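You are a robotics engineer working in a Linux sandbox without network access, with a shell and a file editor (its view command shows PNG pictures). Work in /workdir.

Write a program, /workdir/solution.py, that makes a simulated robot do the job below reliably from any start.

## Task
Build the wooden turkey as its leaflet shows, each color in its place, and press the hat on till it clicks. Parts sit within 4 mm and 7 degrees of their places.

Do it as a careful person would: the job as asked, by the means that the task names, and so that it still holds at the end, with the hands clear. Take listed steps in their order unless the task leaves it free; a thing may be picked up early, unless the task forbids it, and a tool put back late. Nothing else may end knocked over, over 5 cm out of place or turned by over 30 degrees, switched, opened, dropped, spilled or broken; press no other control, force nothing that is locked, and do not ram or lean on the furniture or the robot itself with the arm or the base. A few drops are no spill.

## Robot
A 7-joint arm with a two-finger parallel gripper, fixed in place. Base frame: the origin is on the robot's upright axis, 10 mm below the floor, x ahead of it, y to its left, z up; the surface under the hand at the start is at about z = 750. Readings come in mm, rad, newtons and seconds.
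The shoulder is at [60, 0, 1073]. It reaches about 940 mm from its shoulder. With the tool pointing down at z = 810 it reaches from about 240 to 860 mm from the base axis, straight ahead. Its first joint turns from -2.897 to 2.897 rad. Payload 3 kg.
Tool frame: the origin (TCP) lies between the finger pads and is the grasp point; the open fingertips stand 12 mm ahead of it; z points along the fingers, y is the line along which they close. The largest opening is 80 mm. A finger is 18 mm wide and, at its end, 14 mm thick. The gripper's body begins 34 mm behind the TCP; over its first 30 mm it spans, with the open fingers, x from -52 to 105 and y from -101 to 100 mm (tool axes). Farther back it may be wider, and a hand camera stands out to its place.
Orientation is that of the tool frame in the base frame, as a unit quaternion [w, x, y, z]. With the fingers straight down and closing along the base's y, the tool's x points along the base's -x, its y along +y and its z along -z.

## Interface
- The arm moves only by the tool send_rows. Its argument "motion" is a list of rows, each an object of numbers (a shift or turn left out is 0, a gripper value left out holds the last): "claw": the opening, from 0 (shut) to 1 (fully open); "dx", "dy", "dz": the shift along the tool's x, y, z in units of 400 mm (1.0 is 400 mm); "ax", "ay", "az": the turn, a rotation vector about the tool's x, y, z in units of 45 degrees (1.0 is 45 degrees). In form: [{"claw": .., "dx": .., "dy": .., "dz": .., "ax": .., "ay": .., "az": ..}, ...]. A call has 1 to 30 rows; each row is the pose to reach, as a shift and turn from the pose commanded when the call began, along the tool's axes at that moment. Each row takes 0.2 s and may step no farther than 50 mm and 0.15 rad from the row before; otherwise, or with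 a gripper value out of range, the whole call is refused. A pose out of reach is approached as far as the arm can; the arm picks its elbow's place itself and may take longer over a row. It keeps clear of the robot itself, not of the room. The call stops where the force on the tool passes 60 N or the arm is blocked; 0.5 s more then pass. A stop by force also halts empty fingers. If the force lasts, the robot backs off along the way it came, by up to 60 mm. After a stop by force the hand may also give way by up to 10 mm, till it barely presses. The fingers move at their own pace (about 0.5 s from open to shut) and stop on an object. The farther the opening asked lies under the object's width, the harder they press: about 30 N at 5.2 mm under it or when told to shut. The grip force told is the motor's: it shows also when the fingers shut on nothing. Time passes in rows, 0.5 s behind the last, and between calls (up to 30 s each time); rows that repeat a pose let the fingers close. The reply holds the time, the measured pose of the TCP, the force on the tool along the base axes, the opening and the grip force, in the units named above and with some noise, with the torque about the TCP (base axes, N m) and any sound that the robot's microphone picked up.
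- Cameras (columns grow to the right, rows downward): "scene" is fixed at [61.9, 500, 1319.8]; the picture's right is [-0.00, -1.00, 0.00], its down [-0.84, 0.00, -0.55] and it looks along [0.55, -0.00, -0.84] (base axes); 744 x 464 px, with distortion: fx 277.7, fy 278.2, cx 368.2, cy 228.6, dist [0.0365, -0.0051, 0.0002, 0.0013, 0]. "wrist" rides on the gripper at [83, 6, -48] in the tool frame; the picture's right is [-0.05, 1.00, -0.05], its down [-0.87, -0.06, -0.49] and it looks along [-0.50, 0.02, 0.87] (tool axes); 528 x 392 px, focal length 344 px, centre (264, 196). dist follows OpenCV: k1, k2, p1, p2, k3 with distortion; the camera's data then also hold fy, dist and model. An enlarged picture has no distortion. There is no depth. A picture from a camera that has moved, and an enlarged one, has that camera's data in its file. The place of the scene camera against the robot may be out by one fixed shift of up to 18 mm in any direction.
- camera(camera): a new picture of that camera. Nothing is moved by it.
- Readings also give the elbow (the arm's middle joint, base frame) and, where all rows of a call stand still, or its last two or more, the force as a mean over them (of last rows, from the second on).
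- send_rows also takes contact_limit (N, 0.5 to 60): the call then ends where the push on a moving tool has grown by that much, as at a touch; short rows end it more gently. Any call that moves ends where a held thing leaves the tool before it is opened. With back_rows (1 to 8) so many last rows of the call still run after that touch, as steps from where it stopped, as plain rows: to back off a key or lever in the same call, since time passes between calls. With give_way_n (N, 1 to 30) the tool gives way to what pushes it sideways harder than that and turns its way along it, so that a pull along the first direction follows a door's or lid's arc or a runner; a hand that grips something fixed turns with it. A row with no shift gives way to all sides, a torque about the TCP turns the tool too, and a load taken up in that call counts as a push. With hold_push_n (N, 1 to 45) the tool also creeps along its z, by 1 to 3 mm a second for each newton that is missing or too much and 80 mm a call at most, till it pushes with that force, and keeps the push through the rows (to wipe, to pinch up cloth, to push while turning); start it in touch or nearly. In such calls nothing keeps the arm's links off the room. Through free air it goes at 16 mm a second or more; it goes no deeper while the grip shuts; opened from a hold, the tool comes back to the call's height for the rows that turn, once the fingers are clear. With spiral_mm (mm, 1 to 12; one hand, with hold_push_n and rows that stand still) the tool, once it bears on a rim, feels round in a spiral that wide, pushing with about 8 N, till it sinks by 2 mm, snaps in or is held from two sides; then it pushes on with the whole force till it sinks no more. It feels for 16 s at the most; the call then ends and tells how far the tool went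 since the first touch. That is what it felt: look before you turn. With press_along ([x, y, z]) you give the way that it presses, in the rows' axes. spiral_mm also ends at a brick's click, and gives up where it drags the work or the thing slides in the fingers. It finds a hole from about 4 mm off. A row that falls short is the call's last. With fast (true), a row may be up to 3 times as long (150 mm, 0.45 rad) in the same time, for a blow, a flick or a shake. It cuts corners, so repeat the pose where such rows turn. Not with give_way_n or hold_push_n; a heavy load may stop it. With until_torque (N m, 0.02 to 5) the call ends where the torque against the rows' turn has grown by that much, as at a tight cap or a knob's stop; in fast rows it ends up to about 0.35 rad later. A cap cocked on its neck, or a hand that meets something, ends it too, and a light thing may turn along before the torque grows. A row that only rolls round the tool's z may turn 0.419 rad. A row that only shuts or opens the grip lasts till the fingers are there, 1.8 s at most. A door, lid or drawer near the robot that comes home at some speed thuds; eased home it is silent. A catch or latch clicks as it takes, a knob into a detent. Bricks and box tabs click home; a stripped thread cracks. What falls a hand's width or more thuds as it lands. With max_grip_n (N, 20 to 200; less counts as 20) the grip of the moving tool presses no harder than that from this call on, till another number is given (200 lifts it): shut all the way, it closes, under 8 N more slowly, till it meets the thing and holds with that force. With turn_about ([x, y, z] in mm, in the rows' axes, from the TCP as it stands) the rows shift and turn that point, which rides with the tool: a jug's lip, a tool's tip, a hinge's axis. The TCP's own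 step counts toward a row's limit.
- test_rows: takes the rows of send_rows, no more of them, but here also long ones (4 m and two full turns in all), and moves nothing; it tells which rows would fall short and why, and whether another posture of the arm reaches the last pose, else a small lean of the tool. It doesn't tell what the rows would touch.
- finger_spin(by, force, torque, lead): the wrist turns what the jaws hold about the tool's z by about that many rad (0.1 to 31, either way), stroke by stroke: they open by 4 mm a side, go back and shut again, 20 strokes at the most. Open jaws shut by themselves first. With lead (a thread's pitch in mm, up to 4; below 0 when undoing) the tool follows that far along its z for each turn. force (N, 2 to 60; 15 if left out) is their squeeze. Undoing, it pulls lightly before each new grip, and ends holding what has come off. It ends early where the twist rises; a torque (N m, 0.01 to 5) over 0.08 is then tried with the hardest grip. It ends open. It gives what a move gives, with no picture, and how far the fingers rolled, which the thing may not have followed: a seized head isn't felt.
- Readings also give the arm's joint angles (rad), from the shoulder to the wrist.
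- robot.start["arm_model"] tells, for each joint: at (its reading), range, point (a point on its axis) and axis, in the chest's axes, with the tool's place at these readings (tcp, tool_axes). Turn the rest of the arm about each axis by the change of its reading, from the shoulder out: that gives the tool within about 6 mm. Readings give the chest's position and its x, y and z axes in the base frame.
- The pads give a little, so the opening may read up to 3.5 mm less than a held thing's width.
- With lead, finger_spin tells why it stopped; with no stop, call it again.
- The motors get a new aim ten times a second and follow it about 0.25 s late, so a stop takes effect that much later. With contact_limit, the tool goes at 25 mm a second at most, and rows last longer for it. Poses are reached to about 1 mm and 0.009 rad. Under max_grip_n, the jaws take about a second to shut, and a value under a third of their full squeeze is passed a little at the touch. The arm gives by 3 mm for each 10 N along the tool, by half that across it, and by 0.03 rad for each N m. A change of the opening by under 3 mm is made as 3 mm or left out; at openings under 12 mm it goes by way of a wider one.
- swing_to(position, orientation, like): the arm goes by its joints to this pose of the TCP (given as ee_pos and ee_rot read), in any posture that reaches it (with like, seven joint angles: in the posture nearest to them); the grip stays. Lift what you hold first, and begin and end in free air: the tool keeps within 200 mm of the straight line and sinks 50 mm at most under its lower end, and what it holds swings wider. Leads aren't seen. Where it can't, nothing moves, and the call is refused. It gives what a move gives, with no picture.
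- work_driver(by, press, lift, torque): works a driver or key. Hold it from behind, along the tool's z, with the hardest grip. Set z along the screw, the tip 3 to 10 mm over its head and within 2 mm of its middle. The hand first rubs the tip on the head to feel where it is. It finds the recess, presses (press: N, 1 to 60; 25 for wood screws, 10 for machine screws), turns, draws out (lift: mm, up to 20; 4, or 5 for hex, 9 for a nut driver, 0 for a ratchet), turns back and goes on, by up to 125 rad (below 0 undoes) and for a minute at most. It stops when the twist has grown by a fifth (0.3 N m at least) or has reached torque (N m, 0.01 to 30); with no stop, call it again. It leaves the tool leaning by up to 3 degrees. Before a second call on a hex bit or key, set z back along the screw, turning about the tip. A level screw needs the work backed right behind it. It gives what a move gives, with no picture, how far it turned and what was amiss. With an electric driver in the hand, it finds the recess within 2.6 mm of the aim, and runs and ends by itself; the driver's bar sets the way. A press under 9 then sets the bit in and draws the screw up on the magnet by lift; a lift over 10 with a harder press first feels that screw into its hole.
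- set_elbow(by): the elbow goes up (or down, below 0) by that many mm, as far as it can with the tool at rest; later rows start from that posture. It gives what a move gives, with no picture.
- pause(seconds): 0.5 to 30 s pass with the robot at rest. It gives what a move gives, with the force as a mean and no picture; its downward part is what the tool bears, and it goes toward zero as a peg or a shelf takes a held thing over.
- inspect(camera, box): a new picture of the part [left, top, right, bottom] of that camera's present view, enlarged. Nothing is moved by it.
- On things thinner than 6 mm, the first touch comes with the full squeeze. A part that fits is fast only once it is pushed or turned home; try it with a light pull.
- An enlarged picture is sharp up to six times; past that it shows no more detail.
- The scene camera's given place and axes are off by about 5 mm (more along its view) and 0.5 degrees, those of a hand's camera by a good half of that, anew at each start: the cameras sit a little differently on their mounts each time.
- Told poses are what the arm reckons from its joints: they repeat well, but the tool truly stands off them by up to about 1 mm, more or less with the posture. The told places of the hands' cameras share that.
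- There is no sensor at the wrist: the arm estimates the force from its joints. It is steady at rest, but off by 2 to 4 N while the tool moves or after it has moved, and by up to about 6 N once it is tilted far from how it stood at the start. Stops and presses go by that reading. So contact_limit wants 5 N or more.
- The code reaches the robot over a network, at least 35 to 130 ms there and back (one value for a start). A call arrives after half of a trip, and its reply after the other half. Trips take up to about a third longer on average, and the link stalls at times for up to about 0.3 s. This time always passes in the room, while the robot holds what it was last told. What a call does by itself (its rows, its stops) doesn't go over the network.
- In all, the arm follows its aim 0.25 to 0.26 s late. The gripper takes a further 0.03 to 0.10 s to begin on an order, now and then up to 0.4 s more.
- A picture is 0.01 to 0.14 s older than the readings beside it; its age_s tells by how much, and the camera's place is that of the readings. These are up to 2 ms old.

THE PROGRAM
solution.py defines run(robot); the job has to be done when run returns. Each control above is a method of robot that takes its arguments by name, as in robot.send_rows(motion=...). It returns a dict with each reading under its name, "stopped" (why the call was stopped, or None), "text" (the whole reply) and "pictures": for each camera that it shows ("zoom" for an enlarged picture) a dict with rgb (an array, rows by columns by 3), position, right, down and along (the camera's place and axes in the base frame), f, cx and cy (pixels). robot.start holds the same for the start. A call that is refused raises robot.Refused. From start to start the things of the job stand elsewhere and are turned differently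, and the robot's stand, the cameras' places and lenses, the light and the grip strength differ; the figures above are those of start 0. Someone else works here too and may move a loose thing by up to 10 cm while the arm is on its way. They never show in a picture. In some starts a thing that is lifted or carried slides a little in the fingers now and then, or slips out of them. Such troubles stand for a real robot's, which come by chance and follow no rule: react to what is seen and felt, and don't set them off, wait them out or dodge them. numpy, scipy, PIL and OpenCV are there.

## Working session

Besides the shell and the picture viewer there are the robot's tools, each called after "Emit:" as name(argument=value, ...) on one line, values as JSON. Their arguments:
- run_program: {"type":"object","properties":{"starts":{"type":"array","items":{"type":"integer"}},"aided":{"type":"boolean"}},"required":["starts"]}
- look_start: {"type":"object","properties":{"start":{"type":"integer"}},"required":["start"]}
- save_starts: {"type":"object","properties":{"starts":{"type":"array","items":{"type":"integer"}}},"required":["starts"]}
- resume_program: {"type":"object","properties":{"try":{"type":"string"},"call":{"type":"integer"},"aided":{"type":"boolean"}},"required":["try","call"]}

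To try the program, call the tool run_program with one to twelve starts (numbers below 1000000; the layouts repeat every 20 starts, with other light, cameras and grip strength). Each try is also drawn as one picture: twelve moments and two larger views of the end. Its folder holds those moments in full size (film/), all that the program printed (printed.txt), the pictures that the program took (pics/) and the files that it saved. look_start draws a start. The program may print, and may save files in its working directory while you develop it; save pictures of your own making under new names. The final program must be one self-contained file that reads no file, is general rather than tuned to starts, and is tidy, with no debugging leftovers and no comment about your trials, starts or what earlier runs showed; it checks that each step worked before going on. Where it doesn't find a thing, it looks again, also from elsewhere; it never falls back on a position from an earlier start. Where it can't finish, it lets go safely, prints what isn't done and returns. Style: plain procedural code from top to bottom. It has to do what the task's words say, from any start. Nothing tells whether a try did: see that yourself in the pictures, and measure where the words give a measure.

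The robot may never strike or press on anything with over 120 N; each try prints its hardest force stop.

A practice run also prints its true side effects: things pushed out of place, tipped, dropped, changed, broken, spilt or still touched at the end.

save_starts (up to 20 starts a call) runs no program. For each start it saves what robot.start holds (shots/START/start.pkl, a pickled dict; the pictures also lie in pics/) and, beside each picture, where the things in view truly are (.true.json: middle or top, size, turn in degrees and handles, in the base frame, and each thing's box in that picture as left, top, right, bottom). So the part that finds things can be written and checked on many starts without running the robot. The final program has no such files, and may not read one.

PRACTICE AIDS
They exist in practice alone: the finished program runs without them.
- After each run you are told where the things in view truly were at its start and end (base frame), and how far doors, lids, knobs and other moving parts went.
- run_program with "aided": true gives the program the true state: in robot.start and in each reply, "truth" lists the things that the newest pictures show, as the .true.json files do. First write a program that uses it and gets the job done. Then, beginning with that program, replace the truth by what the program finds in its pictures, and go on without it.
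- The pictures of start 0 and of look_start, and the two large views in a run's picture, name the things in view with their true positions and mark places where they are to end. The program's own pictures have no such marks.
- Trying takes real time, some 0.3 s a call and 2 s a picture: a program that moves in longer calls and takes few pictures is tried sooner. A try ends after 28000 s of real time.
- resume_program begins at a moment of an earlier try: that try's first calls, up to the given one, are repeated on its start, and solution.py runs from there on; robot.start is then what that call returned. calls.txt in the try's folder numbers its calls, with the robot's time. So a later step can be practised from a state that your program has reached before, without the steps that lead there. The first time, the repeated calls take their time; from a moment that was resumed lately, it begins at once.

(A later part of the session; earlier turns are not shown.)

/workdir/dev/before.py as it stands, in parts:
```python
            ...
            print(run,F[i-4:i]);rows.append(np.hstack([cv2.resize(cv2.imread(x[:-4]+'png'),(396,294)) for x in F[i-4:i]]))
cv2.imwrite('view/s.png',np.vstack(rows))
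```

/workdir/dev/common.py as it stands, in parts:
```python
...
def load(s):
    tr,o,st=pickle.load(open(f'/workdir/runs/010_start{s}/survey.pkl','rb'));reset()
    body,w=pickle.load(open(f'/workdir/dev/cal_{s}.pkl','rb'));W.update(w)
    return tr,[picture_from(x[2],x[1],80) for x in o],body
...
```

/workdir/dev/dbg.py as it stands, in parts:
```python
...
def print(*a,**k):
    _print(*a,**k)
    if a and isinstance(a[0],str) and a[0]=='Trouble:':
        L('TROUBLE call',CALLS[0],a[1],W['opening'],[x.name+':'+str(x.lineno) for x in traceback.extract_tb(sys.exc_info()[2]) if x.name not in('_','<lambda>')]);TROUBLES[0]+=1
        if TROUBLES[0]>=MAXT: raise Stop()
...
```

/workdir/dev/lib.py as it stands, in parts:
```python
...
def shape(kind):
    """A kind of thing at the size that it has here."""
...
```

```bash
cd /workdir; cat > dev/verify.py <<'E'
import numpy as np,sys
D={
181:(-159,"561 133 788","roYro gcgc ow","536 69 870 623 102 870 580 83 881 657 115 843 502 56 843 551 103 859 519 91 843 621 130 843 589 118 859 622 165 813 494 117 813 557 146 866 625 207 778 465 146 778 559 141 919"),
183:(100,"555 202 796","roYro cggc ow","498 239 878 514 147 878 504 193 888 519 112 850 492 275 850 523 251 851 536 178 867 528 218 867 541 145 851 576 136 821 552 270 821 569 204 873 615 126 785 587 293 785 564 203 926"),
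184:(-118,"448 411 790","roYro gcgc ow","530 459 843 453 316 843 492 388 880 470 348 870 513 428 870 459 383 859 443 354 844 494 447 844 478 418 859 472 474 814 409 356 814 436 417 866 448 506 779 369 359 779 440 415 917"),
185:(61,"506 158 785","orYro gccg wo","503 251 837 441 143 864 464 183 874 485 222 864 424 113 837 511 215 838 495 187 853 477 153 853 460 124 838 481 97 809 545 212 809 516 153 860 505 66 775 584 208 775 511 156 910"),
192:(-156,"389 365 789","ooYrr cggc wo","481 354 841 450 340 867 410 319 877 369 303 867 337 290 841 352 323 841 416 352 856 381 336 856 446 365 841 445 399 812 327 345 812 384 377 863 444 438 779 297 371 779 386 373 913"),
195:(51,"479 166 789","ooYrr cggc wo","392 133 841 412 161 868 439 197 878 469 232 868 491 259 841 428 139 842 448 165 857 473 196 857 494 221 842 527 212 813 444 109 813 489 157 864 462 74 779 565 202 779 485 160 915"),
198:(-64,"495 273 780","roYro cggc wo","558 254 858 519 334 858 538 294 867 503 365 831 574 224 831 492 329 832 507 300 847 524 266 847 538 237 832 459 328 803 517 211 803 483 267 853 420 325 769 492 181 769 487 269 904"),
199:(114,"457 405 797","roYro cggc wo","392 427 879 430 341 879 409 383 889 445 309 851 377 460 851 458 346 852 427 414 868 444 377 868 413 445 852 494 346 822 437 471 822 470 411 875 535 347 786 465 502 786 465 409 928"),
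202:(-164,"585 92 787","roYro cggc wo","556 35 864 523 26 838 598 45 873 672 68 838 640 58 864 542 57 838 573 65 853 609 76 853 640 84 838 521 83 810 644 117 810 581 105 859 649 155 777 497 112 777 582 103 909"),
206:(-141,"411 359 778","roYro cggc wo","407 294 856 477 349 856 442 320 866 502 372 830 381 272 830 386 309 830 440 354 845 410 330 845 466 373 830 356 325 802 456 407 802 403 369 852 446 444 768 321 343 768 406 366 902"),
207:(-144,"552 201 780","orYro gccg wo","515 115 833 544 135 859 580 161 869 617 188 859 645 208 833 523 152 833 581 193 849 549 171 849 608 213 833 493 170 804 601 246 804 544 212 855 592 285 770 460 189 770 547 208 906"),
208:(122,"405 420 791","orYor ggcc ow","406 322 846 318 464 846 362 393 884 337 433 873 387 353 873 395 390 862 413 361 846 356 454 846 374 425 862 376 483 816 449 366 816 417 428 869 490 372 780 399 517 780 413 425 922")}
def seat(y,a,h): r=46+h;a=np.radians(a);return (r*np.sin(a),y,34+r*np.cos(a)-51)
S=[[seat(52,a,64.5) for a in(-48,-24,0,24,48)],[seat(25,a,45.2) for a in(-36,-12,12,36)],[seat(-8.1,a,35.2) for a in(-58,58)],[seat(-12.9,0,49.4)],[(x,-46,21.8+17.9-51) for x in(-86,86)],[seat(-8.1,0,103.8)]]
for k,(yaw,b,c,p) in D.items():
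    P=np.array(p.split(),float).reshape(-1,3)-np.array(b.split(),float);a=np.radians(yaw)
    P=P@np.array([[np.cos(a),-np.sin(a),0],[np.sin(a),np.cos(a),0],[0,0,1]]);G=np.split(P,[5,9,11,12,14]);cs=c.split()
    order=[''.join(np.array(list(cc))[np.argsort(g[:,0])]) for cc,g in zip(cs,(G[0],G[1],G[4]))]
    Q=np.vstack([g[np.argsort(g[:,0])] for g in G]);N=np.vstack(S);s=(Q*N).sum()/(N*N).sum();e=np.linalg.norm(Q-s*N,axis=1)
    print(k,k%20,*order,round(s,3),'max off',e.max().round(1),'part',e.argmax())
E
python dev/verify.py; python - <<'E'
import cv2,numpy as np,glob
ims=[]
for s in (181,184,195,206,207,208):
    F=sorted(glob.glob(f'runs/045_start{s}/pics/*_zoom.png'),key=lambda f:int(f.split('/')[-1].split('_')[0]))
    im=cv2.imread(f'runs/045_start{s}/film.png')[600:,:640]
    L=cv2.imread(sorted(glob.glob(f'runs/045_start{s}/film/*'))[-1])
    C=open(f'runs/045_start{s}/calls.txt').read()
    import json
    J=[json.load(open(f[:-3]+'json')) for f in F[:45]]
    i=[k for k,j in enumerate(J) if cv2.imread(F[k]).shape[1]!=528][0]
    a=np.hstack([cv2.resize(cv2.imread(f),(264,196)) for f in (F[i+1],F[-3],F[-2])]);cv2.putText(a,str(s),(3,18),0,.6,(255,0,0),2);ims.append(a)
cv2.imwrite('view/s.png',np.vstack([np.hstack(ims[i:i+2]) for i in (0,2,4)]))
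E
```

```text
181 1 roYro gcgc ow 0.992 max off 2.6 part 1
183 3 roYro cggc ow 0.984 max off 3.4 part 4
184 4 roYro gcgc ow 0.964 max off 3.2 part 4
185 5 orYro gccg wo 0.948 max off 3.3 part 4
192 12 ooYrr cggc wo 0.938 max off 3.7 part 1
195 15 ooYrr cggc wo 0.953 max off 4.1 part 0
198 18 roYro cggc wo 0.936 max off 3.5 part 0
199 19 roYro cggc wo 0.989 max off 3.3 part 1
202 2 roYro cggc wo 0.922 max off 4.0 part 14
206 6 roYro cggc wo 0.938 max off 3.0 part 1
207 7 orYro gccg wo 0.952 max off 3.1 part 4
208 8 orYor ggcc ow 0.992 max off 3.1 part 1
```

View /workdir/view/s.png

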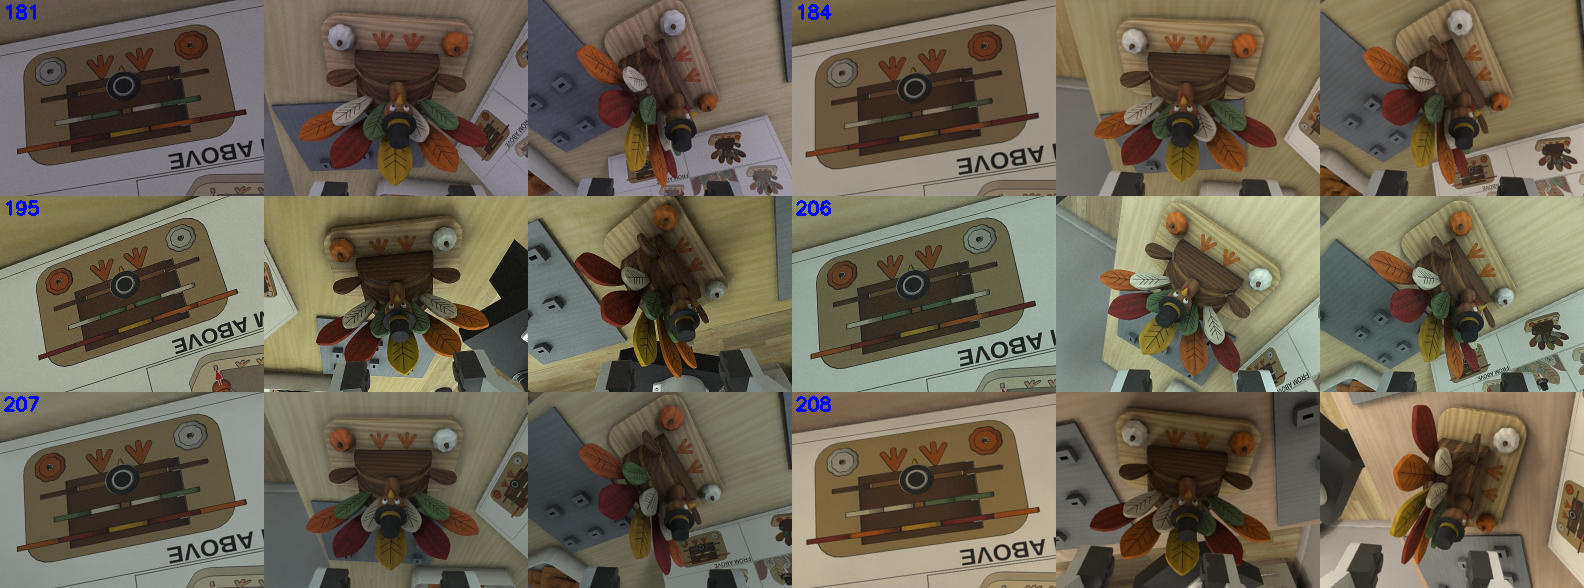

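```bash
cd /workdir; cat >> dev/verify.py <<'E'
    A=np.radians([-48,-24,0,24,48,-36,-12,12,36,-58,58,0,0,0,0]);d=Q-s*N
    globals().setdefault('E',[]).append(np.c_[d[:,0]*np.sin(A)+d[:,2]*np.cos(A),d[:,0]*np.cos(A)-d[:,2]*np.sin(A),d[:,1]])
E=np.array(E);np.set_printoptions(precision=1,suppress=True,linewidth=200)
for i,n in enumerate(('depth','side','fore')): print(n,'mean',E[...,i].mean(0),'\n   maxabs',np.abs(E[...,i]).max(0))
print(E[8,14],E[5,0])
E
python dev/verify.py | tail -7; python - <<'E'
import json,glob
f=sorted(glob.glob('/workdir/shots/*/pics/*.true.json'))[0];print(f);t=json.load(open(f));print(str(t)[:900])
E
```

```text
depth mean [ 0.1  0.3  0.   0.1  0.1 -0.1 -0.2 -0.2 -0.2 -0.  -0.2  0.2  0.4  0.4 -0.6] 
   maxabs [0.9 0.7 0.5 0.7 0.9 0.4 0.4 0.7 0.7 0.4 0.6 0.6 1.2 1.2 1. ]
side mean [-2.5 -2.7  0.1  2.3  2.5 -1.8 -1.5  1.6  1.6 -1.   0.9 -0.1 -0.   0.  -0.2] 
   maxabs [3.3 3.4 1.5 3.1 3.  2.3 2.3 2.1 2.1 1.6 1.6 0.9 1.  0.9 1. ]
fore mean [-0.8 -0.5  0.4 -0.7 -0.9 -0.6 -0.9 -0.7 -0.9 -0.7 -0.7 -1.  -0.9 -0.8 -0.9] 
   maxabs [2.7 1.2 1.9 1.5 1.8 1.6 1.7 1.5 1.7 1.8 1.9 1.7 2.2 2.1 3.9]
[-0.4 -0.1 -3.9] [ 0.1 -3.1 -2.7]
/workdir/shots/0/pics/000_scene.true.json
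{'time_s': 0.0, 'things': [{'name': 'turkey body', 'centre': [423.0, 423.0, 800.0], 'size': [236.0, 147.0, 100.0], 'yaw': 125.0, 'tilt': 0, 'foot_top_z': [749.0, 850.0], 'box': [345, 193, 449, 277]}, {'name': 'large orange feather', 'centre': [235.0, 598.0, 820.0], 'size': [45.0, 6.0, 126.0], 'yaw': -48.0, 'tilt': 2, 'foot_top_z': [757.0, 883.0], 'box': [298, 280, 322, 310]}, {'name': 'large red feather', 'centre': [340.0, 636.0, 820.0], 'size': [45.0, 6.0, 126.0], 'yaw': -48.0, 'tilt': 2, 'foot_top_z': [757.0, 883.0], 'box': [286, 231, 309, 263]}, {'name': 'large yellow feather', 'centre': [225.0, 763.0, 820.0], 'size': [45.0, 6.0, 126.0], 'yaw': -48.0, 'tilt': 2, 'foot_top_z': [757.0, 883.0], 'box': [200, 285, 238, 315]}, {'name': 'large orange feather', 'centre': [282.0, 699.0, 820.0], 'size': [45.0, 6.0, 126.0], 'yaw': -48.0, 'tilt': 2, 'foot_top_z': [757.0, 883.0], 'box': [246, 256,
```

Emit:
run_program(starts=[200,209,210,211,213,214,216,217,221,224,225,232])

```text
start 200: the program ran to its end; ended at 1401 s after 858 calls; force stops 0; side effects: none; picture: runs/046_start200/film.png
truly, at the start (base frame, mm): turkey body middle [423.0, 423.0, 800.0], turned 125.0 degrees; large orange feather middle [235.0, 598.0, 820.0], turned -48.0 degrees; large red feather middle [340.0, 636.0, 820.0], turned -48.0 degrees; large yellow feather middle [225.0, 763.0, 820.0], turned -48.0 degrees; large orange feather middle [282.0, 699.0, 820.0], turned -48.0 degrees; large red feather middle [177.0, 662.0, 820.0], turned -48.0 degrees; small green feather middle [565.0, 264.0, 801.0], turned -60.0 degrees; small green feather middle [58.0, 598.0, 801.0], turned -49.0 degrees; small cream feather middle [723.0, 218.0, 801.0], turned -40.0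 degrees; small cream feather middle [689.0, 266.0, 801.0], turned -54.0 degrees; turkey wing middle [639.0, 335.0, 791.0], turned 127.0 degrees; turkey wing middle [537.0, 69.0, 791.0], turned 133.0 degrees; turkey head middle [673.0, 172.0, 771.0], turned 133.0 degrees; orange pumpkin middle [161.0, 480.0, 775.0], turned 57.0 degrees; white pumpkin middle [454.0, 146.0, 775.0], turned 1.0 degrees; turkey hat middle [622.0, 101.0, 770.0], turned -26.0 degrees
truly, at the end (base frame, mm): turkey body middle [423.0, 423.0, 800.0], turned 125.0 degrees; large orange feather middle [430.0, 327.0, 853.0], turned 125.0 degrees; large red feather middle [335.0, 461.0, 853.0], turned -55.0 degrees; large yellow feather middle [382.0, 394.0, 891.0], turned -54.0 degrees; large orange feather middle [355.0, 432.0, 881.0], turned -55.0 degrees; large red feather middle [409.0, 356.0, 881.0], turned 125.0 degrees; small green feather middle [435.0, 365.0, 854.0], turned -55.0 degrees; small green feather middle [416.0, 393.0, 870.0], turned 125.0 degrees; small cream feather middle [393.0, 426.0, 870.0], turned -55.0 degrees; small cream feather middle [372.0, 453.0, 854.0], turned 125.0 degrees; turkey wing middle [469.0, 372.0, 824.0], turned 125.0 degrees; turkey wing middle [391.0, 483.0, 824.0], turned -55.0 degrees; turkey head middle [434.0, 430.0, 876.0], turned 124.0 degrees; orange pumpkin middle [509.0, 381.0, 789.0], turned -7.0 degrees; white pumpkin middle [412.0, 518.0, 789.0], turned 67.0 degrees; turkey hat middle [430.0, 428.0, 929.0], turned -93.0 degrees
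Trouble: the fingers missed the brown head
The turkey is built.

start 209: the program ran to its end; ended at 1312 s after 791 calls; force stops 0; side effects: none; picture: runs/046_start209/film.png
truly, at the start (base frame, mm): turkey body middle [439.0, -167.0, 788.0], turned 15.0 degrees; large orange feather middle [502.0, 80.0, 808.0], turned -83.0 degrees; large orange feather middle [599.0, 135.0, 808.0], turned -83.0 degrees; large yellow feather middle [589.0, 219.0, 808.0], turned -83.0 degrees; large red feather middle [492.0, 166.0, 808.0], turned -83.0 degrees; large red feather middle [609.0, 50.0, 808.0], turned -83.0 degrees; small green feather middle [579.0, -458.0, 789.0], turned 71.0 degrees; small cream feather middle [566.0, -348.0, 789.0], turned 66.0 degrees; small cream feather middle [325.0, -534.0, 789.0], turned 85.0 degrees; small green feather middle [541.0, -522.0, 789.0], turned 71.0 degrees; turkey wing middle [380.0, 183.0, 780.0], turned 97.0 degrees; turkey wing middle [484.0, -403.0, 780.0], turned 103.0 degrees; turkey head middle [330.0, -428.0, 758.0], turned 146.0 degrees; white pumpkin middle [369.0, 64.0, 764.0], turned -69.0 degrees; orange pumpkin middle [497.0, -498.0, 764.0], turned -29.0 degrees; turkey hat middle [462.0, -603.0, 751.0], turned 135.0 degrees
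truly, at the end (base frame, mm): turkey body middle [441.0, -165.0, 788.0], turned 16.0 degrees; large orange feather middle [383.0, -130.0, 869.0], turned 16.0 degrees; large orange feather middle [348.0, -138.0, 841.0], turned 16.0 degrees; large yellow feather middle [427.0, -115.0, 879.0], turned -164.0 degrees; large red feather middle [472.0, -105.0, 869.0], turned -164.0 degrees; large red feather middle [506.0, -95.0, 841.0], turned -164.0 degrees; small green feather middle [486.0, -128.0, 842.0], turned 16.0 degrees; small cream feather middle [415.0, -148.0, 858.0], turned 16.0 degrees; small cream feather middle [454.0, -137.0, 858.0], turned 16.0 degrees; small green feather middle [383.0, -157.0, 842.0], turned -164.0 degrees; turkey wing middle [508.0, -155.0, 812.0], turned -164.0 degrees; turkey wing middle [378.0, -192.0, 812.0], turned 16.0 degrees; turkey head middle [445.0, -178.0, 864.0], turned 16.0 degrees; white pumpkin middle [372.0, -232.0, 777.0], turned 168.0 degrees; orange pumpkin middle [534.0, -187.0, 777.0], turned 108.0 degrees; turkey hat middle [444.0, -174.0, 917.0], turned -147.0 degrees
The turkey is built.

start 210: the program ran to its end; ended at 1426 s after 862 calls; force stops 0; side effects: none; picture: runs/046_start210/film.png
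truly, at the start (base frame, mm): turkey body middle [476.0, 524.0, 797.0], turned -75.0 degrees; large orange feather middle [241.0, 603.0, 818.0], turned -38.0 degrees; large red feather middle [339.0, 660.0, 818.0], turned -38.0 degrees; large yellow feather middle [203.0, 763.0, 818.0], turned -38.0 degrees; large orange feather middle [272.0, 713.0, 818.0], turned -38.0 degrees; large red feather middle [173.0, 656.0, 818.0], turned -38.0 degrees; small green feather middle [803.0, 322.0, 799.0], turned 161.0 degrees; small green feather middle [111.0, 593.0, 799.0], turned 137.0 degrees; small cream feather middle [644.0, 307.0, 799.0], turned 154.0 degrees; small cream feather middle [707.0, 157.0, 799.0], turned 154.0 degrees; turkey wing middle [705.0, 394.0, 789.0], turned 134.0 degrees; turkey wing middle [624.0, 415.0, 789.0], turned 164.0 degrees; turkey head middle [723.0, 325.0, 769.0], turned -107.0 degrees; orange pumpkin middle [573.0, 258.0, 773.0], turned -140.0 degrees; white pumpkin middle [197.0, 502.0, 773.0], turned 164.0 degrees; turkey hat middle [745.0, 106.0, 766.0], turned -79.0 degrees
truly, at the end (base frame, mm): turkey body middle [476.0, 524.0, 797.0], turned -75.0 degrees; large orange feather middle [502.0, 616.0, 851.0], turned -75.0 degrees; large red feather middle [546.0, 458.0, 851.0], turned 105.0 degrees; large yellow feather middle [524.0, 537.0, 888.0], turned -75.0 degrees; large orange feather middle [536.0, 492.0, 878.0], turned 105.0 degrees; large red feather middle [512.0, 582.0, 878.0], turned -75.0 degrees; small green feather middle [493.0, 549.0, 867.0], turned -75.0 degrees; small green feather middle [484.0, 582.0, 851.0], turned -75.0 degrees; small cream feather middle [513.0, 478.0, 851.0], turned -75.0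 degrees; small cream feather middle [504.0, 511.0, 867.0], turned 105.0 degrees; turkey wing middle [450.0, 587.0, 822.0], turned 105.0 degrees; turkey wing middle [485.0, 456.0, 822.0], turned 105.0 degrees; turkey head middle [463.0, 520.0, 874.0], turned -74.0 degrees; orange pumpkin middle [410.0, 593.0, 787.0], turned 27.0 degrees; white pumpkin middle [454.0, 431.0, 787.0], turned -57.0 degrees; turkey hat middle [467.0, 522.0, 926.0], turned 84.0 degrees
The turkey is built.

start 211: the program ran to its end; ended at 1397 s after 873 calls; force stops 0; side effects: none; picture: runs/046_start211/film.png
truly, at the start (base frame, mm): turkey body middle [389.0, 383.0, 782.0], turned -86.0 degrees; large red feather middle [323.0, 655.0, 803.0], turned -41.0 degrees; large orange feather middle [259.0, 711.0, 803.0], turned -41.0 degrees; large yellow feather middle [224.0, 605.0, 803.0], turned -41.0 degrees; large red feather middle [159.0, 662.0, 803.0], turned -41.0 degrees; large orange feather middle [194.0, 767.0, 803.0], turned -41.0 degrees; small green feather middle [747.0, 248.0, 784.0], turned 136.0 degrees; small cream feather middle [649.0, 81.0, 784.0], turned -19.0 degrees; small green feather middle [584.0, 355.0, 784.0], turned 142.0 degrees; small cream feather middle [60.0, 575.0, 784.0], turned 125.0 degrees; turkey wing middle [683.0, 316.0, 774.0], turned 146.0 degrees; turkey wing middle [590.0, 255.0, 774.0], turned -34.0 degrees; turkey head middle [717.0, 238.0, 752.0], turned -169.0 degrees; orange pumpkin middle [160.0, 479.0, 758.0], turned -10.0 degrees; white pumpkin middle [533.0, 112.0, 758.0], turned -20.0 degrees; turkey hat middle [546.0, 215.0, 753.0], turned -5.0 degrees
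truly, at the end (base frame, mm): turkey body middle [390.0, 383.0, 782.0], turned -85.0 degrees; large red feather middle [433.0, 469.0, 836.0], turned -85.0 degrees; large orange feather middle [447.0, 305.0, 836.0], turned 95.0 degrees; large yellow feather middle [440.0, 387.0, 873.0], turned -85.0 degrees; large red feather middle [444.0, 341.0, 863.0], turned 95.0 degrees; large orange feather middle [436.0, 433.0, 863.0], turned -85.0 degrees; small green feather middle [410.0, 438.0, 837.0], turned 95.0 degrees; small cream feather middle [412.0, 405.0, 852.0], turned -85.0 degrees; small green feather middle [415.0, 365.0, 852.0], turned -85.0 degrees; small cream feather middle [418.0, 331.0, 837.0], turned -85.0 degrees; turkey wing middle [387.0, 315.0, 806.0], turned 95.0 degrees; turkey wing middle [376.0, 450.0, 806.0], turned -85.0 degrees; turkey head middle [377.0, 382.0, 859.0], turned -85.0 degrees; orange pumpkin middle [338.0, 463.0, 771.0], turned 75.0 degrees; white pumpkin middle [351.0, 294.0, 771.0], turned 152.0 degrees; turkey hat middle [382.0, 382.0, 911.0], turned -109.0 degrees
The turkey is built.

start 213: the program ran to its end; ended at 1783 s after 1122 calls; force stops 0; side effects: none; picture: runs/046_start213/film.png
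truly, at the start (base frame, mm): turkey body middle [467.0, 269.0, 786.0], turned -114.0 degrees; large orange feather middle [357.0, 577.0, 806.0], turned -58.0 degrees; large orange feather middle [295.0, 490.0, 806.0], turned -58.0 degrees; large yellow feather middle [314.0, 646.0, 806.0], turned -58.0 degrees; large red feather middle [400.0, 507.0, 806.0], turned -58.0 degrees; large red feather middle [252.0, 560.0, 806.0], turned -58.0 degrees; small cream feather middle [147.0, 530.0, 788.0], turned -57.0 degrees; small green feather middle [573.0, -79.0, 788.0], turned 137.0 degrees; small green feather middle [715.0, 64.0, 788.0], turned -43.0 degrees; small cream feather middle [634.0, 128.0, 788.0], turned -48.0 degrees; turkey wing middle [543.0, 60.0, 778.0], turned -54.0 degrees; turkey wing middle [584.0, 155.0, 778.0], turned -35.0 degrees; turkey head middle [507.0, -6.0, 759.0], turned -12.0 degrees; white pumpkin middle [494.0, 65.0, 763.0], turned -92.0 degrees; orange pumpkin middle [206.0, 418.0, 763.0], turned -58.0 degrees; turkey hat middle [626.0, -84.0, 758.0], turned -85.0 degrees
truly, at the end (base frame, mm): turkey body middle [467.0, 269.0, 786.0], turned -114.0 degrees; large orange feather middle [529.0, 290.0, 863.0], turned -114.0 degrees; large orange feather middle [542.0, 322.0, 837.0], turned -114.0 degrees; large yellow feather middle [512.0, 249.0, 873.0], turned -114.0 degrees; large red feather middle [478.0, 178.0, 837.0], turned 66.0 degrees; large red feather middle [492.0, 210.0, 863.0], turned 66.0 degrees; small cream feather middle [508.0, 307.0, 838.0], turned 66.0 degrees; small green feather middle [480.0, 242.0, 853.0], turned 66.0 degrees; small green feather middle [495.0, 278.0, 853.0], turned 66.0 degrees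; small cream feather middle [467.0, 213.0, 838.0], turned -114.0 degrees; turkey wing middle [486.0, 332.0, 809.0], turned -114.0 degrees; turkey wing middle [433.0, 213.0, 809.0], turned -114.0 degrees; turkey head middle [455.0, 274.0, 859.0], turned -114.0 degrees; white pumpkin middle [459.0, 361.0, 776.0], turned 59.0 degrees; orange pumpkin middle [394.0, 213.0, 776.0], turned 39.0 degrees; turkey hat middle [460.0, 272.0, 909.0], turned 2.0 degrees
Trouble: the cream small slipped out of the fingers
Trouble: the cream small slipped out of the fingers
Trouble: the white pumpkin is not where it was
The turkey is built.

start 214: the program ran to its end; ended at 1226 s after 764 calls; force stops 0; side effects: none; picture: runs/046_start214/film.png
truly, at the start (base frame, mm): turkey body middle [413.0, 251.0, 798.0], turned 161.0 degrees; large orange feather middle [250.0, 448.0, 819.0], turned -36.0 degrees; large orange feather middle [276.0, 558.0, 819.0], turned -36.0 degrees; large yellow feather middle [207.0, 610.0, 819.0], turned -36.0 degrees; large red feather middle [346.0, 507.0, 819.0], turned -36.0 degrees; large red feather middle [179.0, 500.0, 819.0], turned -36.0 degrees; small green feather middle [610.0, 63.0, 799.0], turned 142.0 degrees; small cream feather middle [640.0, 196.0, 799.0], turned 142.0 degrees; small cream feather middle [73.0, 416.0, 799.0], turned 152.0 degrees; small green feather middle [708.0, 142.0, 799.0], turned 142.0 degrees; turkey wing middle [751.0, 74.0, 789.0], turned 160.0 degrees; turkey wing middle [638.0, -75.0, 789.0], turned 142.0 degrees; turkey head middle [628.0, -14.0, 770.0], turned 66.0 degrees; orange pumpkin middle [206.0, 347.0, 773.0], turned 45.0 degrees; white pumpkin middle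 [503.0, -11.0, 773.0], turned 11.0 degrees; turkey hat middle [545.0, 103.0, 768.0], turned -145.0 degrees
truly, at the end (base frame, mm): turkey body middle [414.0, 251.0, 798.0], turned 162.0 degrees; large orange feather middle [477.0, 176.0, 852.0], turned 162.0 degrees; large orange feather middle [442.0, 187.0, 880.0], turned 162.0 degrees; large yellow feather middle [397.0, 200.0, 891.0], turned -18.0 degrees; large red feather middle [319.0, 231.0, 852.0], turned -18.0 degrees; large red feather middle [353.0, 217.0, 880.0], turned -18.0 degrees; small green feather middle [355.0, 245.0, 853.0], turned -18.0 degrees; small cream feather middle [425.0, 222.0, 869.0], turned 162.0 degrees; small cream feather middle [387.0, 234.0, 869.0], turned 162.0 degrees; small green feather middle [458.0, 211.0, 853.0], turned 162.0 degrees; turkey wing middle [351.0, 281.0, 823.0], turned -18.0 degrees; turkey wing middle [482.0, 237.0, 823.0], turned -18.0 degrees; turkey head middle [418.0, 264.0, 876.0], turned 161.0 degrees; orange pumpkin middle [510.0, 268.0, 787.0], turned 64.0 degrees; white pumpkin middle [347.0, 322.0, 787.0], turned 104.0 degrees; turkey hat middle [416.0, 259.0, 929.0], turned -83.0 degrees
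The turkey is built.

start 216: the program ran to its end; ended at 1168 s after 758 calls; force stops 0; side effects: none; picture: runs/046_start216/film.png
truly, at the start (base frame, mm): turkey body middle [497.0, 240.0, 782.0], turned -12.0 degrees; large red feather middle [276.0, 494.0, 802.0], turned -55.0 degrees; large orange feather middle [385.0, 517.0, 802.0], turned -55.0 degrees; large yellow feather middle [337.0, 587.0, 802.0], turned -55.0 degrees; large red feather middle [433.0, 448.0, 802.0], turned -55.0 degrees; large orange feather middle [325.0, 424.0, 802.0], turned -55.0 degrees; small green feather middle [634.0, -130.0, 783.0], turned 129.0 degrees; small cream feather middle [693.0, 128.0, 783.0], turned -51.0 degrees; small green feather middle [801.0, -3.0, 783.0], turned 129.0 degrees; small cream feather middle [170.0, 457.0, 783.0], turned -55.0 degrees; turkey wing middle [755.0, 38.0, 773.0], turned 146.0 degrees; turkey wing middle [629.0, 53.0, 773.0], turned 125.0 degrees; turkey head middle [683.0, 66.0, 751.0], turned -40.0 degrees; orange pumpkin middle [222.0, 369.0, 757.0], turned 117.0 degrees; white pumpkin middle [586.0, 32.0, 757.0], turned 43.0 degrees; turkey hat middle [522.0, -21.0, 752.0], turned -147.0 degrees
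truly, at the end (base frame, mm): turkey body middle [497.0, 241.0, 782.0], turned -12.0 degrees; large red feather middle [553.0, 280.0, 862.0], turned 168.0 degrees; large orange feather middle [587.0, 273.0, 835.0], turned 168.0 degrees; large yellow feather middle [508.0, 289.0, 872.0], turned 168.0 degrees; large red feather middle [428.0, 307.0, 835.0], turned -12.0 degrees; large orange feather middle [463.0, 299.0, 862.0], turned -12.0 degrees; small green feather middle [522.0, 260.0, 851.0], turned -12.0 degrees; small cream feather middle [483.0, 268.0, 851.0], turned 168.0 degrees; small green feather middle [450.0, 275.0, 835.0], turned -12.0 degrees; small cream feather middle [554.0, 253.0, 835.0], turned 168.0 degrees; turkey wing middle [430.0, 247.0, 806.0], turned 168.0 degrees; turkey wing middle [561.0, 219.0, 806.0], turned 168.0 degrees; turkey head middle [494.0, 228.0, 858.0], turned -12.0 degrees; orange pumpkin middle [406.0, 214.0, 771.0], turned -39.0 degrees; white pumpkin middle [570.0, 180.0, 771.0], turned -89.0 degrees; turkey hat middle [495.0, 233.0, 910.0], turned -59.0 degrees
The turkey is built.

start 217: the program ran to its end; ended at 1242 s after 751 calls; force stops 0; side effects: none; picture: runs/046_start217/film.png
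truly, at the start (base frame, mm): turkey body middle [408.0, 278.0, 785.0], turned 77.0 degrees; large orange feather middle [199.0, 451.0, 806.0], turned -40.0 degrees; large red feather middle [232.0, 558.0, 806.0], turned -40.0 degrees; large yellow feather middle [166.0, 612.0, 806.0], turned -40.0 degrees; large orange feather middle [297.0, 503.0, 806.0], turned -40.0 degrees; large red feather middle [133.0, 506.0, 806.0], turned -40.0 degrees; small cream feather middle [684.0, 139.0, 787.0], turned 121.0 degrees; small cream feather middle [613.0, -53.0, 787.0], turned -42.0 degrees; small green feather middle [635.0, 234.0, 787.0], turned 137.0 degrees; small green feather middle [39.0, 442.0, 787.0], turned 139.0 degrees; turkey wing middle [774.0, 79.0, 777.0], turned -49.0 degrees; turkey wing middle [594.0, 109.0, 777.0], turned 138.0 degrees; turkey head middle [721.0, 43.0, 757.0], turned -68.0 degrees; white pumpkin middle [510.0, 33.0, 761.0], turned -39.0 degrees; orange pumpkin middle [155.0, 335.0, 761.0], turned 110.0 degrees; turkey hat middle [561.0, 154.0, 756.0], turned -17.0 degrees
truly, at the end (base frame, mm): turkey body middle [408.0, 278.0, 785.0], turned 77.0 degrees; large orange feather middle [370.0, 335.0, 866.0], turned -103.0 degrees; large red feather middle [378.0, 369.0, 839.0], turned -103.0 degrees; large yellow feather middle [358.0, 290.0, 876.0], turned -103.0 degrees; large orange feather middle [341.0, 209.0, 839.0], turned 77.0 degrees; large red feather middle [349.0, 244.0, 866.0], turned -103.0 degrees; small cream feather middle [381.0, 264.0, 855.0], turned -103.0 degrees; small cream feather middle [373.0, 231.0, 840.0], turned 77.0 degrees; small green feather middle [390.0, 303.0, 855.0], turned 77.0 degrees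; small green feather middle [397.0, 336.0, 840.0], turned 77.0 degrees; turkey wing middle [432.0, 342.0, 810.0], turned 77.0 degrees; turkey wing middle [401.0, 210.0, 810.0], turned 77.0 degrees; turkey head middle [421.0, 275.0, 862.0], turned 77.0 degrees; white pumpkin middle [434.0, 185.0, 774.0], turned -86.0 degrees; orange pumpkin middle [472.0, 349.0, 774.0], turned 29.0 degrees; turkey hat middle [417.0, 276.0, 914.0], turned 81.0 degrees
The turkey is built.

start 221: the program ran to its end; ended at 1281 s after 770 calls; force stops 0; side effects: none; picture: runs/046_start221/film.png
truly, at the start (base frame, mm): turkey body middle [559.0, 131.0, 788.0], turned -159.0 degrees; large red feather middle [410.0, 484.0, 809.0], turned -70.0 degrees; large orange feather middle [523.0, 479.0, 809.0], turned -70.0 degrees; large yellow feather middle [493.0, 560.0, 809.0], turned -70.0 degrees; large red feather middle [553.0, 398.0, 809.0], turned -70.0 degrees; large orange feather middle [441.0, 402.0, 809.0], turned -70.0 degrees; small green feather middle [626.0, 38.0, 790.0], turned 130.0 degrees; small cream feather middle [674.0, -63.0, 790.0], turned -62.0 degrees; small green feather middle [539.0, -217.0, 790.0], turned 134.0 degrees; small cream feather middle [270.0, 490.0, 790.0], turned 108.0 degrees; turkey wing middle [543.0, -75.0, 780.0], turned 131.0 degrees; turkey wing middle [721.0, -117.0, 780.0], turned -54.0 degrees; turkey head middle [585.0, -18.0, 760.0], turned -6.0 degrees; orange pumpkin middle [334.0, 320.0, 764.0], turned -102.0 degrees; white pumpkin middle [528.0, -135.0, 764.0], turned 147.0 degrees; turkey hat middle [445.0, -221.0, 759.0], turned 55.0 degrees
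truly, at the end (base frame, mm): turkey body middle [559.0, 131.0, 788.0], turned -159.0 degrees; large red feather middle [533.0, 67.0, 870.0], turned 21.0 degrees; large orange feather middle [620.0, 101.0, 870.0], turned -159.0 degrees; large yellow feather middle [577.0, 82.0, 881.0], turned -159.0 degrees; large red feather middle [654.0, 114.0, 843.0], turned -159.0 degrees; large orange feather middle [499.0, 55.0, 843.0], turned 21.0 degrees; small green feather middle [548.0, 102.0, 859.0], turned 21.0 degrees; small cream feather middle [516.0, 90.0, 843.0], turned 21.0 degrees; small green feather middle [618.0, 128.0, 843.0], turned 21.0 degrees; small cream feather middle [586.0, 116.0, 859.0], turned 21.0 degrees; turkey wing middle [620.0, 163.0, 813.0], turned 21.0 degrees; turkey wing middle [492.0, 115.0, 813.0], turned -159.0 degrees; turkey head middle [553.0, 144.0, 866.0], turned -156.0 degrees; orange pumpkin middle [622.0, 204.0, 778.0], turned -72.0 degrees; white pumpkin middle [463.0, 144.0, 778.0], turned -42.0 degrees; turkey hat middle [555.0, 139.0, 919.0], turned 107.0 degrees
The turkey is built.

start 224: the program ran to its end; ended at 1402 s after 848 calls; force stops 0; side effects: none; picture: runs/046_start224/film.png
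truly, at the start (base frame, mm): turkey body middle [423.0, 499.0, 790.0], turned -120.0 degrees; large red feather middle [290.0, 645.0, 810.0], turned -31.0 degrees; large orange feather middle [218.0, 688.0, 810.0], turned -31.0 degrees; large yellow feather middle [145.0, 731.0, 810.0], turned -31.0 degrees; large red feather middle [129.0, 623.0, 810.0], turned -31.0 degrees; large orange feather middle [202.0, 579.0, 810.0], turned -31.0 degrees; small green feather middle [613.0, 301.0, 791.0], turned 165.0 degrees; small cream feather middle [658.0, 403.0, 791.0], turned -17.0 degrees; small green feather middle [701.0, 167.0, 791.0], turned -15.0 degrees; small cream feather middle [48.0, 545.0, 791.0], turned -31.0 degrees; turkey wing middle [605.0, 381.0, 782.0], turned -34.0 degrees; turkey wing middle [761.0, 348.0, 782.0], turned -25.0 degrees; turkey head middle [763.0, 274.0, 760.0], turned -175.0 degrees; orange pumpkin middle [169.0, 469.0, 766.0], turned -136.0 degrees; white pumpkin middle [692.0, 340.0, 766.0], turned 89.0 degrees; turkey hat middle [575.0, 218.0, 761.0], turned 26.0 degrees
truly, at the end (base frame, mm): turkey body middle [396.0, 452.0, 790.0], turned -120.0 degrees; large red feather middle [480.0, 497.0, 843.0], turned -120.0 degrees; large orange feather middle [464.0, 465.0, 870.0], turned -120.0 degrees; large yellow feather middle [440.0, 426.0, 880.0], turned -120.0 degrees; large red feather middle [416.0, 387.0, 870.0], turned 60.0 degrees; large orange feather middle [399.0, 357.0, 843.0], turned 60.0 degrees; small green feather middle [407.0, 423.0, 859.0], turned -120.0 degrees; small cream feather middle [427.0, 457.0, 859.0], turned 60.0 degrees; small green feather middle [443.0, 486.0, 844.0], turned -120.0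 degrees; small cream feather middle [390.0, 394.0, 844.0], turned 60.0 degrees; turkey wing middle [423.0, 514.0, 814.0], turned -120.0 degrees; turkey wing middle [356.0, 398.0, 814.0], turned -120.0 degrees; turkey head middle [385.0, 458.0, 866.0], turned -120.0 degrees; orange pumpkin middle [399.0, 546.0, 779.0], turned -113.0 degrees; white pumpkin middle [315.0, 403.0, 779.0], turned 107.0 degrees; turkey hat middle [389.0, 456.0, 917.0], turned 66.0 degrees
Trouble: a move fell short
The turkey is built.

start 225: the program ran to its end; ended at 1411 s after 840 calls; force stops 0; side effects: none; picture: runs/046_start225/film.png
truly, at the start (base frame, mm): turkey body middle [537.0, 217.0, 785.0], turned 60.0 degrees; large orange feather middle [377.0, 462.0, 805.0], turned -58.0 degrees; large red feather middle [270.0, 443.0, 805.0], turned -58.0 degrees; large yellow feather middle [332.0, 531.0, 805.0], turned -58.0 degrees; large red feather middle [421.0, 392.0, 805.0], turned -58.0 degrees; large orange feather middle [315.0, 373.0, 805.0], turned -58.0 degrees; small green feather middle [724.0, -21.0, 787.0], turned 139.0 degrees; small cream feather middle [191.0, 416.0, 787.0], turned 106.0 degrees; small cream feather middle [770.0, -70.0, 787.0], turned 150.0 degrees; small green feather middle [651.0, -175.0, 787.0], turned -36.0 degrees; turkey wing middle [665.0, 66.0, 777.0], turned 136.0 degrees; turkey wing middle [626.0, -34.0, 777.0], turned -43.0 degrees; turkey head middle [635.0, -105.0, 758.0], turned 157.0 degrees; white pumpkin middle [244.0, 298.0, 761.0], turned 104.0 degrees; orange pumpkin middle [539.0, -77.0, 761.0], turned 0.0 degrees; turkey hat middle [617.0, -236.0, 757.0], turned 172.0 degrees
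truly, at the end (base frame, mm): turkey body middle [506.0, 161.0, 785.0], turned 60.0 degrees; large orange feather middle [504.0, 254.0, 837.0], turned -120.0 degrees; large red feather middle [486.0, 224.0, 864.0], turned -120.0 degrees; large yellow feather middle [462.0, 186.0, 874.0], turned -120.0 degrees; large red feather middle [441.0, 147.0, 864.0], turned 60.0 degrees; large orange feather middle [424.0, 116.0, 837.0], turned -120.0 degrees; small green feather middle [512.0, 217.0, 838.0], turned -120.0 degrees; small cream feather middle [496.0, 189.0, 853.0], turned 60.0 degrees; small cream feather middle [477.0, 156.0, 853.0], turned 60.0 degrees; small green feather middle [460.0, 128.0, 838.0], turned 60.0 degrees; turkey wing middle [481.0, 100.0, 809.0], turned 60.0 degrees; turkey wing middle [546.0, 214.0, 809.0], turned 60.0 degrees; turkey head middle [518.0, 155.0, 860.0], turned 60.0 degrees; white pumpkin middle [503.0, 68.0, 775.0], turned 72.0 degrees; orange pumpkin middle [586.0, 209.0, 775.0], turned 37.0 degrees; turkey hat middle [514.0, 157.0, 910.0], turned -28.0 degrees
Trouble: a move fell short
The turkey is built.

start 232: the program ran to its end; ended at 1243 s after 730 calls; force stops 0; side effects: none; picture: runs/046_start232/film.png
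truly, at the start (base frame, mm): turkey body middle [534.0, 431.0, 789.0], turned -156.0 degrees; large orange feather middle [249.0, 552.0, 809.0], turned -37.0 degrees; large orange feather middle [275.0, 656.0, 809.0], turned -37.0 degrees; large yellow feather middle [210.0, 705.0, 809.0], turned -37.0 degrees; large red feather middle [183.0, 601.0, 809.0], turned -37.0 degrees; large red feather middle [341.0, 606.0, 809.0], turned -37.0 degrees; small cream feather middle [850.0, 276.0, 791.0], turned 145.0 degrees; small green feather middle [675.0, 255.0, 791.0], turned 141.0 degrees; small green feather middle [783.0, 324.0, 791.0], turned 145.0 degrees; small cream feather middle [708.0, 97.0, 791.0], turned 153.0 degrees; turkey wing middle [112.0, 514.0, 781.0], turned 156.0 degrees; turkey wing middle [703.0, 352.0, 781.0], turned 155.0 degrees; turkey head middle [701.0, 213.0, 767.0], turned -20.0 degrees; white pumpkin middle [648.0, 160.0, 766.0], turned -19.0 degrees; orange pumpkin middle [211.0, 441.0, 766.0], turned -40.0 degrees; turkey hat middle [764.0, 292.0, 761.0], turned -128.0 degrees
truly, at the end (base frame, mm): turkey body middle [391.0, 366.0, 789.0], turned -156.0 degrees; large orange feather middle [483.0, 354.0, 841.0], turned -156.0 degrees; large orange feather middle [451.0, 340.0, 867.0], turned -156.0 degrees; large yellow feather middle [412.0, 320.0, 877.0], turned -156.0 degrees; large red feather middle [370.0, 304.0, 867.0], turned 24.0 degrees; large red feather middle [339.0, 290.0, 841.0], turned -156.0 degrees; small cream feather middle [353.0, 324.0, 841.0], turned 24.0 degrees; small green feather middle [418.0, 353.0, 856.0], turned -156.0 degrees; small green feather middle [383.0, 337.0, 856.0], turned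 24.0 degrees; small cream feather middle [447.0, 366.0, 841.0], turned 24.0 degrees; turkey wing middle [447.0, 400.0, 812.0], turned -156.0 degrees; turkey wing middle [328.0, 346.0, 812.0], turned 24.0 degrees; turkey head middle [386.0, 377.0, 863.0], turned -156.0 degrees; white pumpkin middle [447.0, 439.0, 779.0], turned 22.0 degrees; orange pumpkin middle [300.0, 373.0, 779.0], turned 22.0 degrees; turkey hat middle [387.0, 373.0, 913.0], turned 150.0 degrees
The turkey is built.
```

```bash
cd /workdir; python - <<'E'
s=open('dev/verify.py').read()
new='''D={
200:(125,"423 423 800","orYor ggcc ow","430 327 853 335 461 853 382 394 891 355 432 881 409 356 881 435 365 854 416 393 870 393 426 870 372 453 854 469 372 824 391 483 824 434 430 876 509 381 789 412 518 789 430 428 929"),
209:(16,"441 -165 788","ooYrr gccg wo","383 -130 869 348 -138 841 427 -115 879 472 -105 869 506 -95 841 486 -128 842 415 -148 858 454 -137 858 383 -157 842 508 -155 812 378 -192 812 445 -178 864 372 -232 777 534 -187 777 444 -174 917"),
210:(-75,"476 524 797","orYor ggcc ow","502 616 851 546 458 851 524 537 888 536 492 878 512 582 878 493 549 867 484 582 851 513 478 851 504 511 867 450 587 822 485 456 822 463 520 874 410 593 787 454 431 787 467 522 926"),
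211:(-85,"390 383 782","roYro gcgc ow","433 469 836 447 305 836 440 387 873 444 341 863 436 433 863 410 438 837 412 405 852 415 365 852 418 331 837 387 315 806 376 450 806 377 382 859 338 463 771 351 294 771 382 382 911"),
213:(-114,"467 269 786","ooYrr cggc wo","529 290 863 542 322 837 512 249 873 478 178 837 492 210 863 508 307 838 480 242 853 495 278 853 467 213 838 486 332 809 433 213 809 455 274 859 459 361 776 394 213 776 460 272 909"),
214:(162,"414 251 798","ooYrr gccg ow","477 176 852 442 187 880 397 200 891 319 231 852 353 217 880 355 245 853 425 222 869 387 234 869 458 211 853 351 281 823 482 237 823 418 264 876 510 268 787 347 322 787 416 259 929"),
216:(-12,"497 241 782","roYro gcgc ow","553 280 862 587 273 835 508 289 872 428 307 835 463 299 862 522 260 851 483 268 851 450 275 835 554 253 835 430 247 806 561 219 806 494 228 858 406 214 771 570 180 771 495 233 910"),
217:(77,"408 278 785","orYor ccgg wo","370 335 866 378 369 839 358 290 876 341 209 839 349 244 866 381 264 855 373 231 840 390 303 855 397 336 840 432 342 810 401 210 810 421 275 862 434 185 774 472 349 774 417 276 914"),
221:(-159,"559 131 788","roYro gcgc ow","533 67 870 620 101 870 577 82 881 654 114 843 499 55 843 548 102 859 516 90 843 618 128 843 586 116 859 620 163 813 492 115 813 553 144 866 622 204 778 463 144 778 555 139 919"),
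224:(-120,"396 452 790","roYro gcgc ow","480 497 843 464 465 870 440 426 880 416 387 870 399 357 843 407 423 859 427 457 859 443 486 844 390 394 844 423 514 814 356 398 814 385 458 866 399 546 779 315 403 779 389 456 917"),
225:(60,"506 161 785","orYro gccg wo","504 254 837 486 224 864 462 186 874 441 147 864 424 116 837 512 217 838 496 189 853 477 156 853 460 128 838 481 100 809 546 214 809 518 155 860 503 68 775 586 209 775 514 157 910"),
232:(-156,"391 366 789","ooYrr cggc wo","483 354 841 451 340 867 412 320 877 370 304 867 339 290 841 353 324 841 418 353 856 383 337 856 447 366 841 447 400 812 328 346 812 386 377 863 447 439 779 300 373 779 387 373 913")}
'''
exec(s[:s.index('D={')]+new+s[s.index('def seat'):])
E
cmp solution.py runs/045_start181/solution.py && cmp solution.py runs/046_start232/solution.py && echo same file; grep -nE "pickle|open\(|truth|TODO|debug" solution.py; grep -n "^import\|^from" solution.py; tail -20 solution.py
python - <<'E'
import cv2,numpy as np
ims=[cv2.resize(cv2.imread(sorted(__import__('glob').glob(f'/workdir/runs/046_start{s}/film/*'))[-1]),(400,250)) for s in (200,209,210,211,213,214,216,217,221,224,225,232)]
cv2.imwrite('/workdir/view/s.png',np.vstack([np.hstack(ims[i:i+4]) for i in (0,4,8)]))
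E
```

```text
200 0 orYor ggcc ow 0.975 max off 3.9 part 0
209 9 ooYrr gccg wo 0.975 max off 3.3 part 4
210 10 orYor ggcc ow 0.975 max off 3.1 part 1
211 11 roYro gcgc ow 0.978 max off 3.0 part 4
213 13 ooYrr cggc wo 0.933 max off 3.5 part 0
214 14 ooYrr gccg ow 0.993 max off 4.9 part 4
216 16 roYro gcgc ow 0.966 max off 3.5 part 3
217 17 orYor ccgg wo 0.978 max off 3.4 part 3
221 1 roYro gcgc ow 0.988 max off 3.1 part 4
224 4 roYro gcgc ow 0.966 max off 3.1 part 3
225 5 orYro gccg wo 0.949 max off 3.0 part 0
232 12 ooYrr cggc wo 0.939 max off 2.6 part 0
depth mean [ 0.1 -0.  -0.1  0.1  0.1 -0.2 -0.3 -0.2 -0.1 -0.1 -0.1  0.2  0.4  0.4 -0.7] 
   maxabs [0.6 0.5 0.6 0.4 0.7 0.8 0.5 0.5 0.6 0.5 0.7 0.6 1.2 1.2 1.3]
side mean [-2.7 -2.4  0.2  2.8  2.7 -1.6 -1.4  1.6  1.8 -1.2  1.1  0.2 -0.3  0.2  0.3] 
   maxabs [3.6 3.1 0.8 3.4 3.7 2.5 2.1 2.3 2.3 1.7 1.8 0.9 1.  1.2 0.9]
fore mean [-0.7 -0.4  0.5 -0.8 -1.  -0.7 -0.9 -0.8 -0.7 -0.4 -0.6 -0.8 -0.7 -1.  -0.7] 
   maxabs [1.8 2.2 2.1 1.7 3.2 1.6 1.5 1.6 1.8 1.2 1.1 1.5 1.8 2.  1.6]
[-0.2  0.9 -0.9] [-0.5 -2.9  0.2]
same file
7:import contextlib
8:import itertools
10:import cv2
11:import numpy as np
12:from scipy.spatial import ConvexHull, cKDTree
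13:from scipy.spatial.transform import Rotation


def run(robot):
    wake(robot)
    steps, setbacks = [], []
    while not setbacks or setbacks.count(setbacks[-1]) < PATIENCE:
        try:
            if setbacks:
                back_off(robot)
            if steps:
                look_again(robot, (0, 7, -7)[len(setbacks) % 3])
            else:
                steps = leaflet_steps(take_stock(robot))
            build(robot, steps)
            print("The turkey is built.")
            return
        except Exception as trouble:  # whatever it is, the way on is to get clear and look again
            print("Trouble:", trouble)
            setbacks.append(len(open_places(sum(steps, []))))
    give_up(robot, steps)
```

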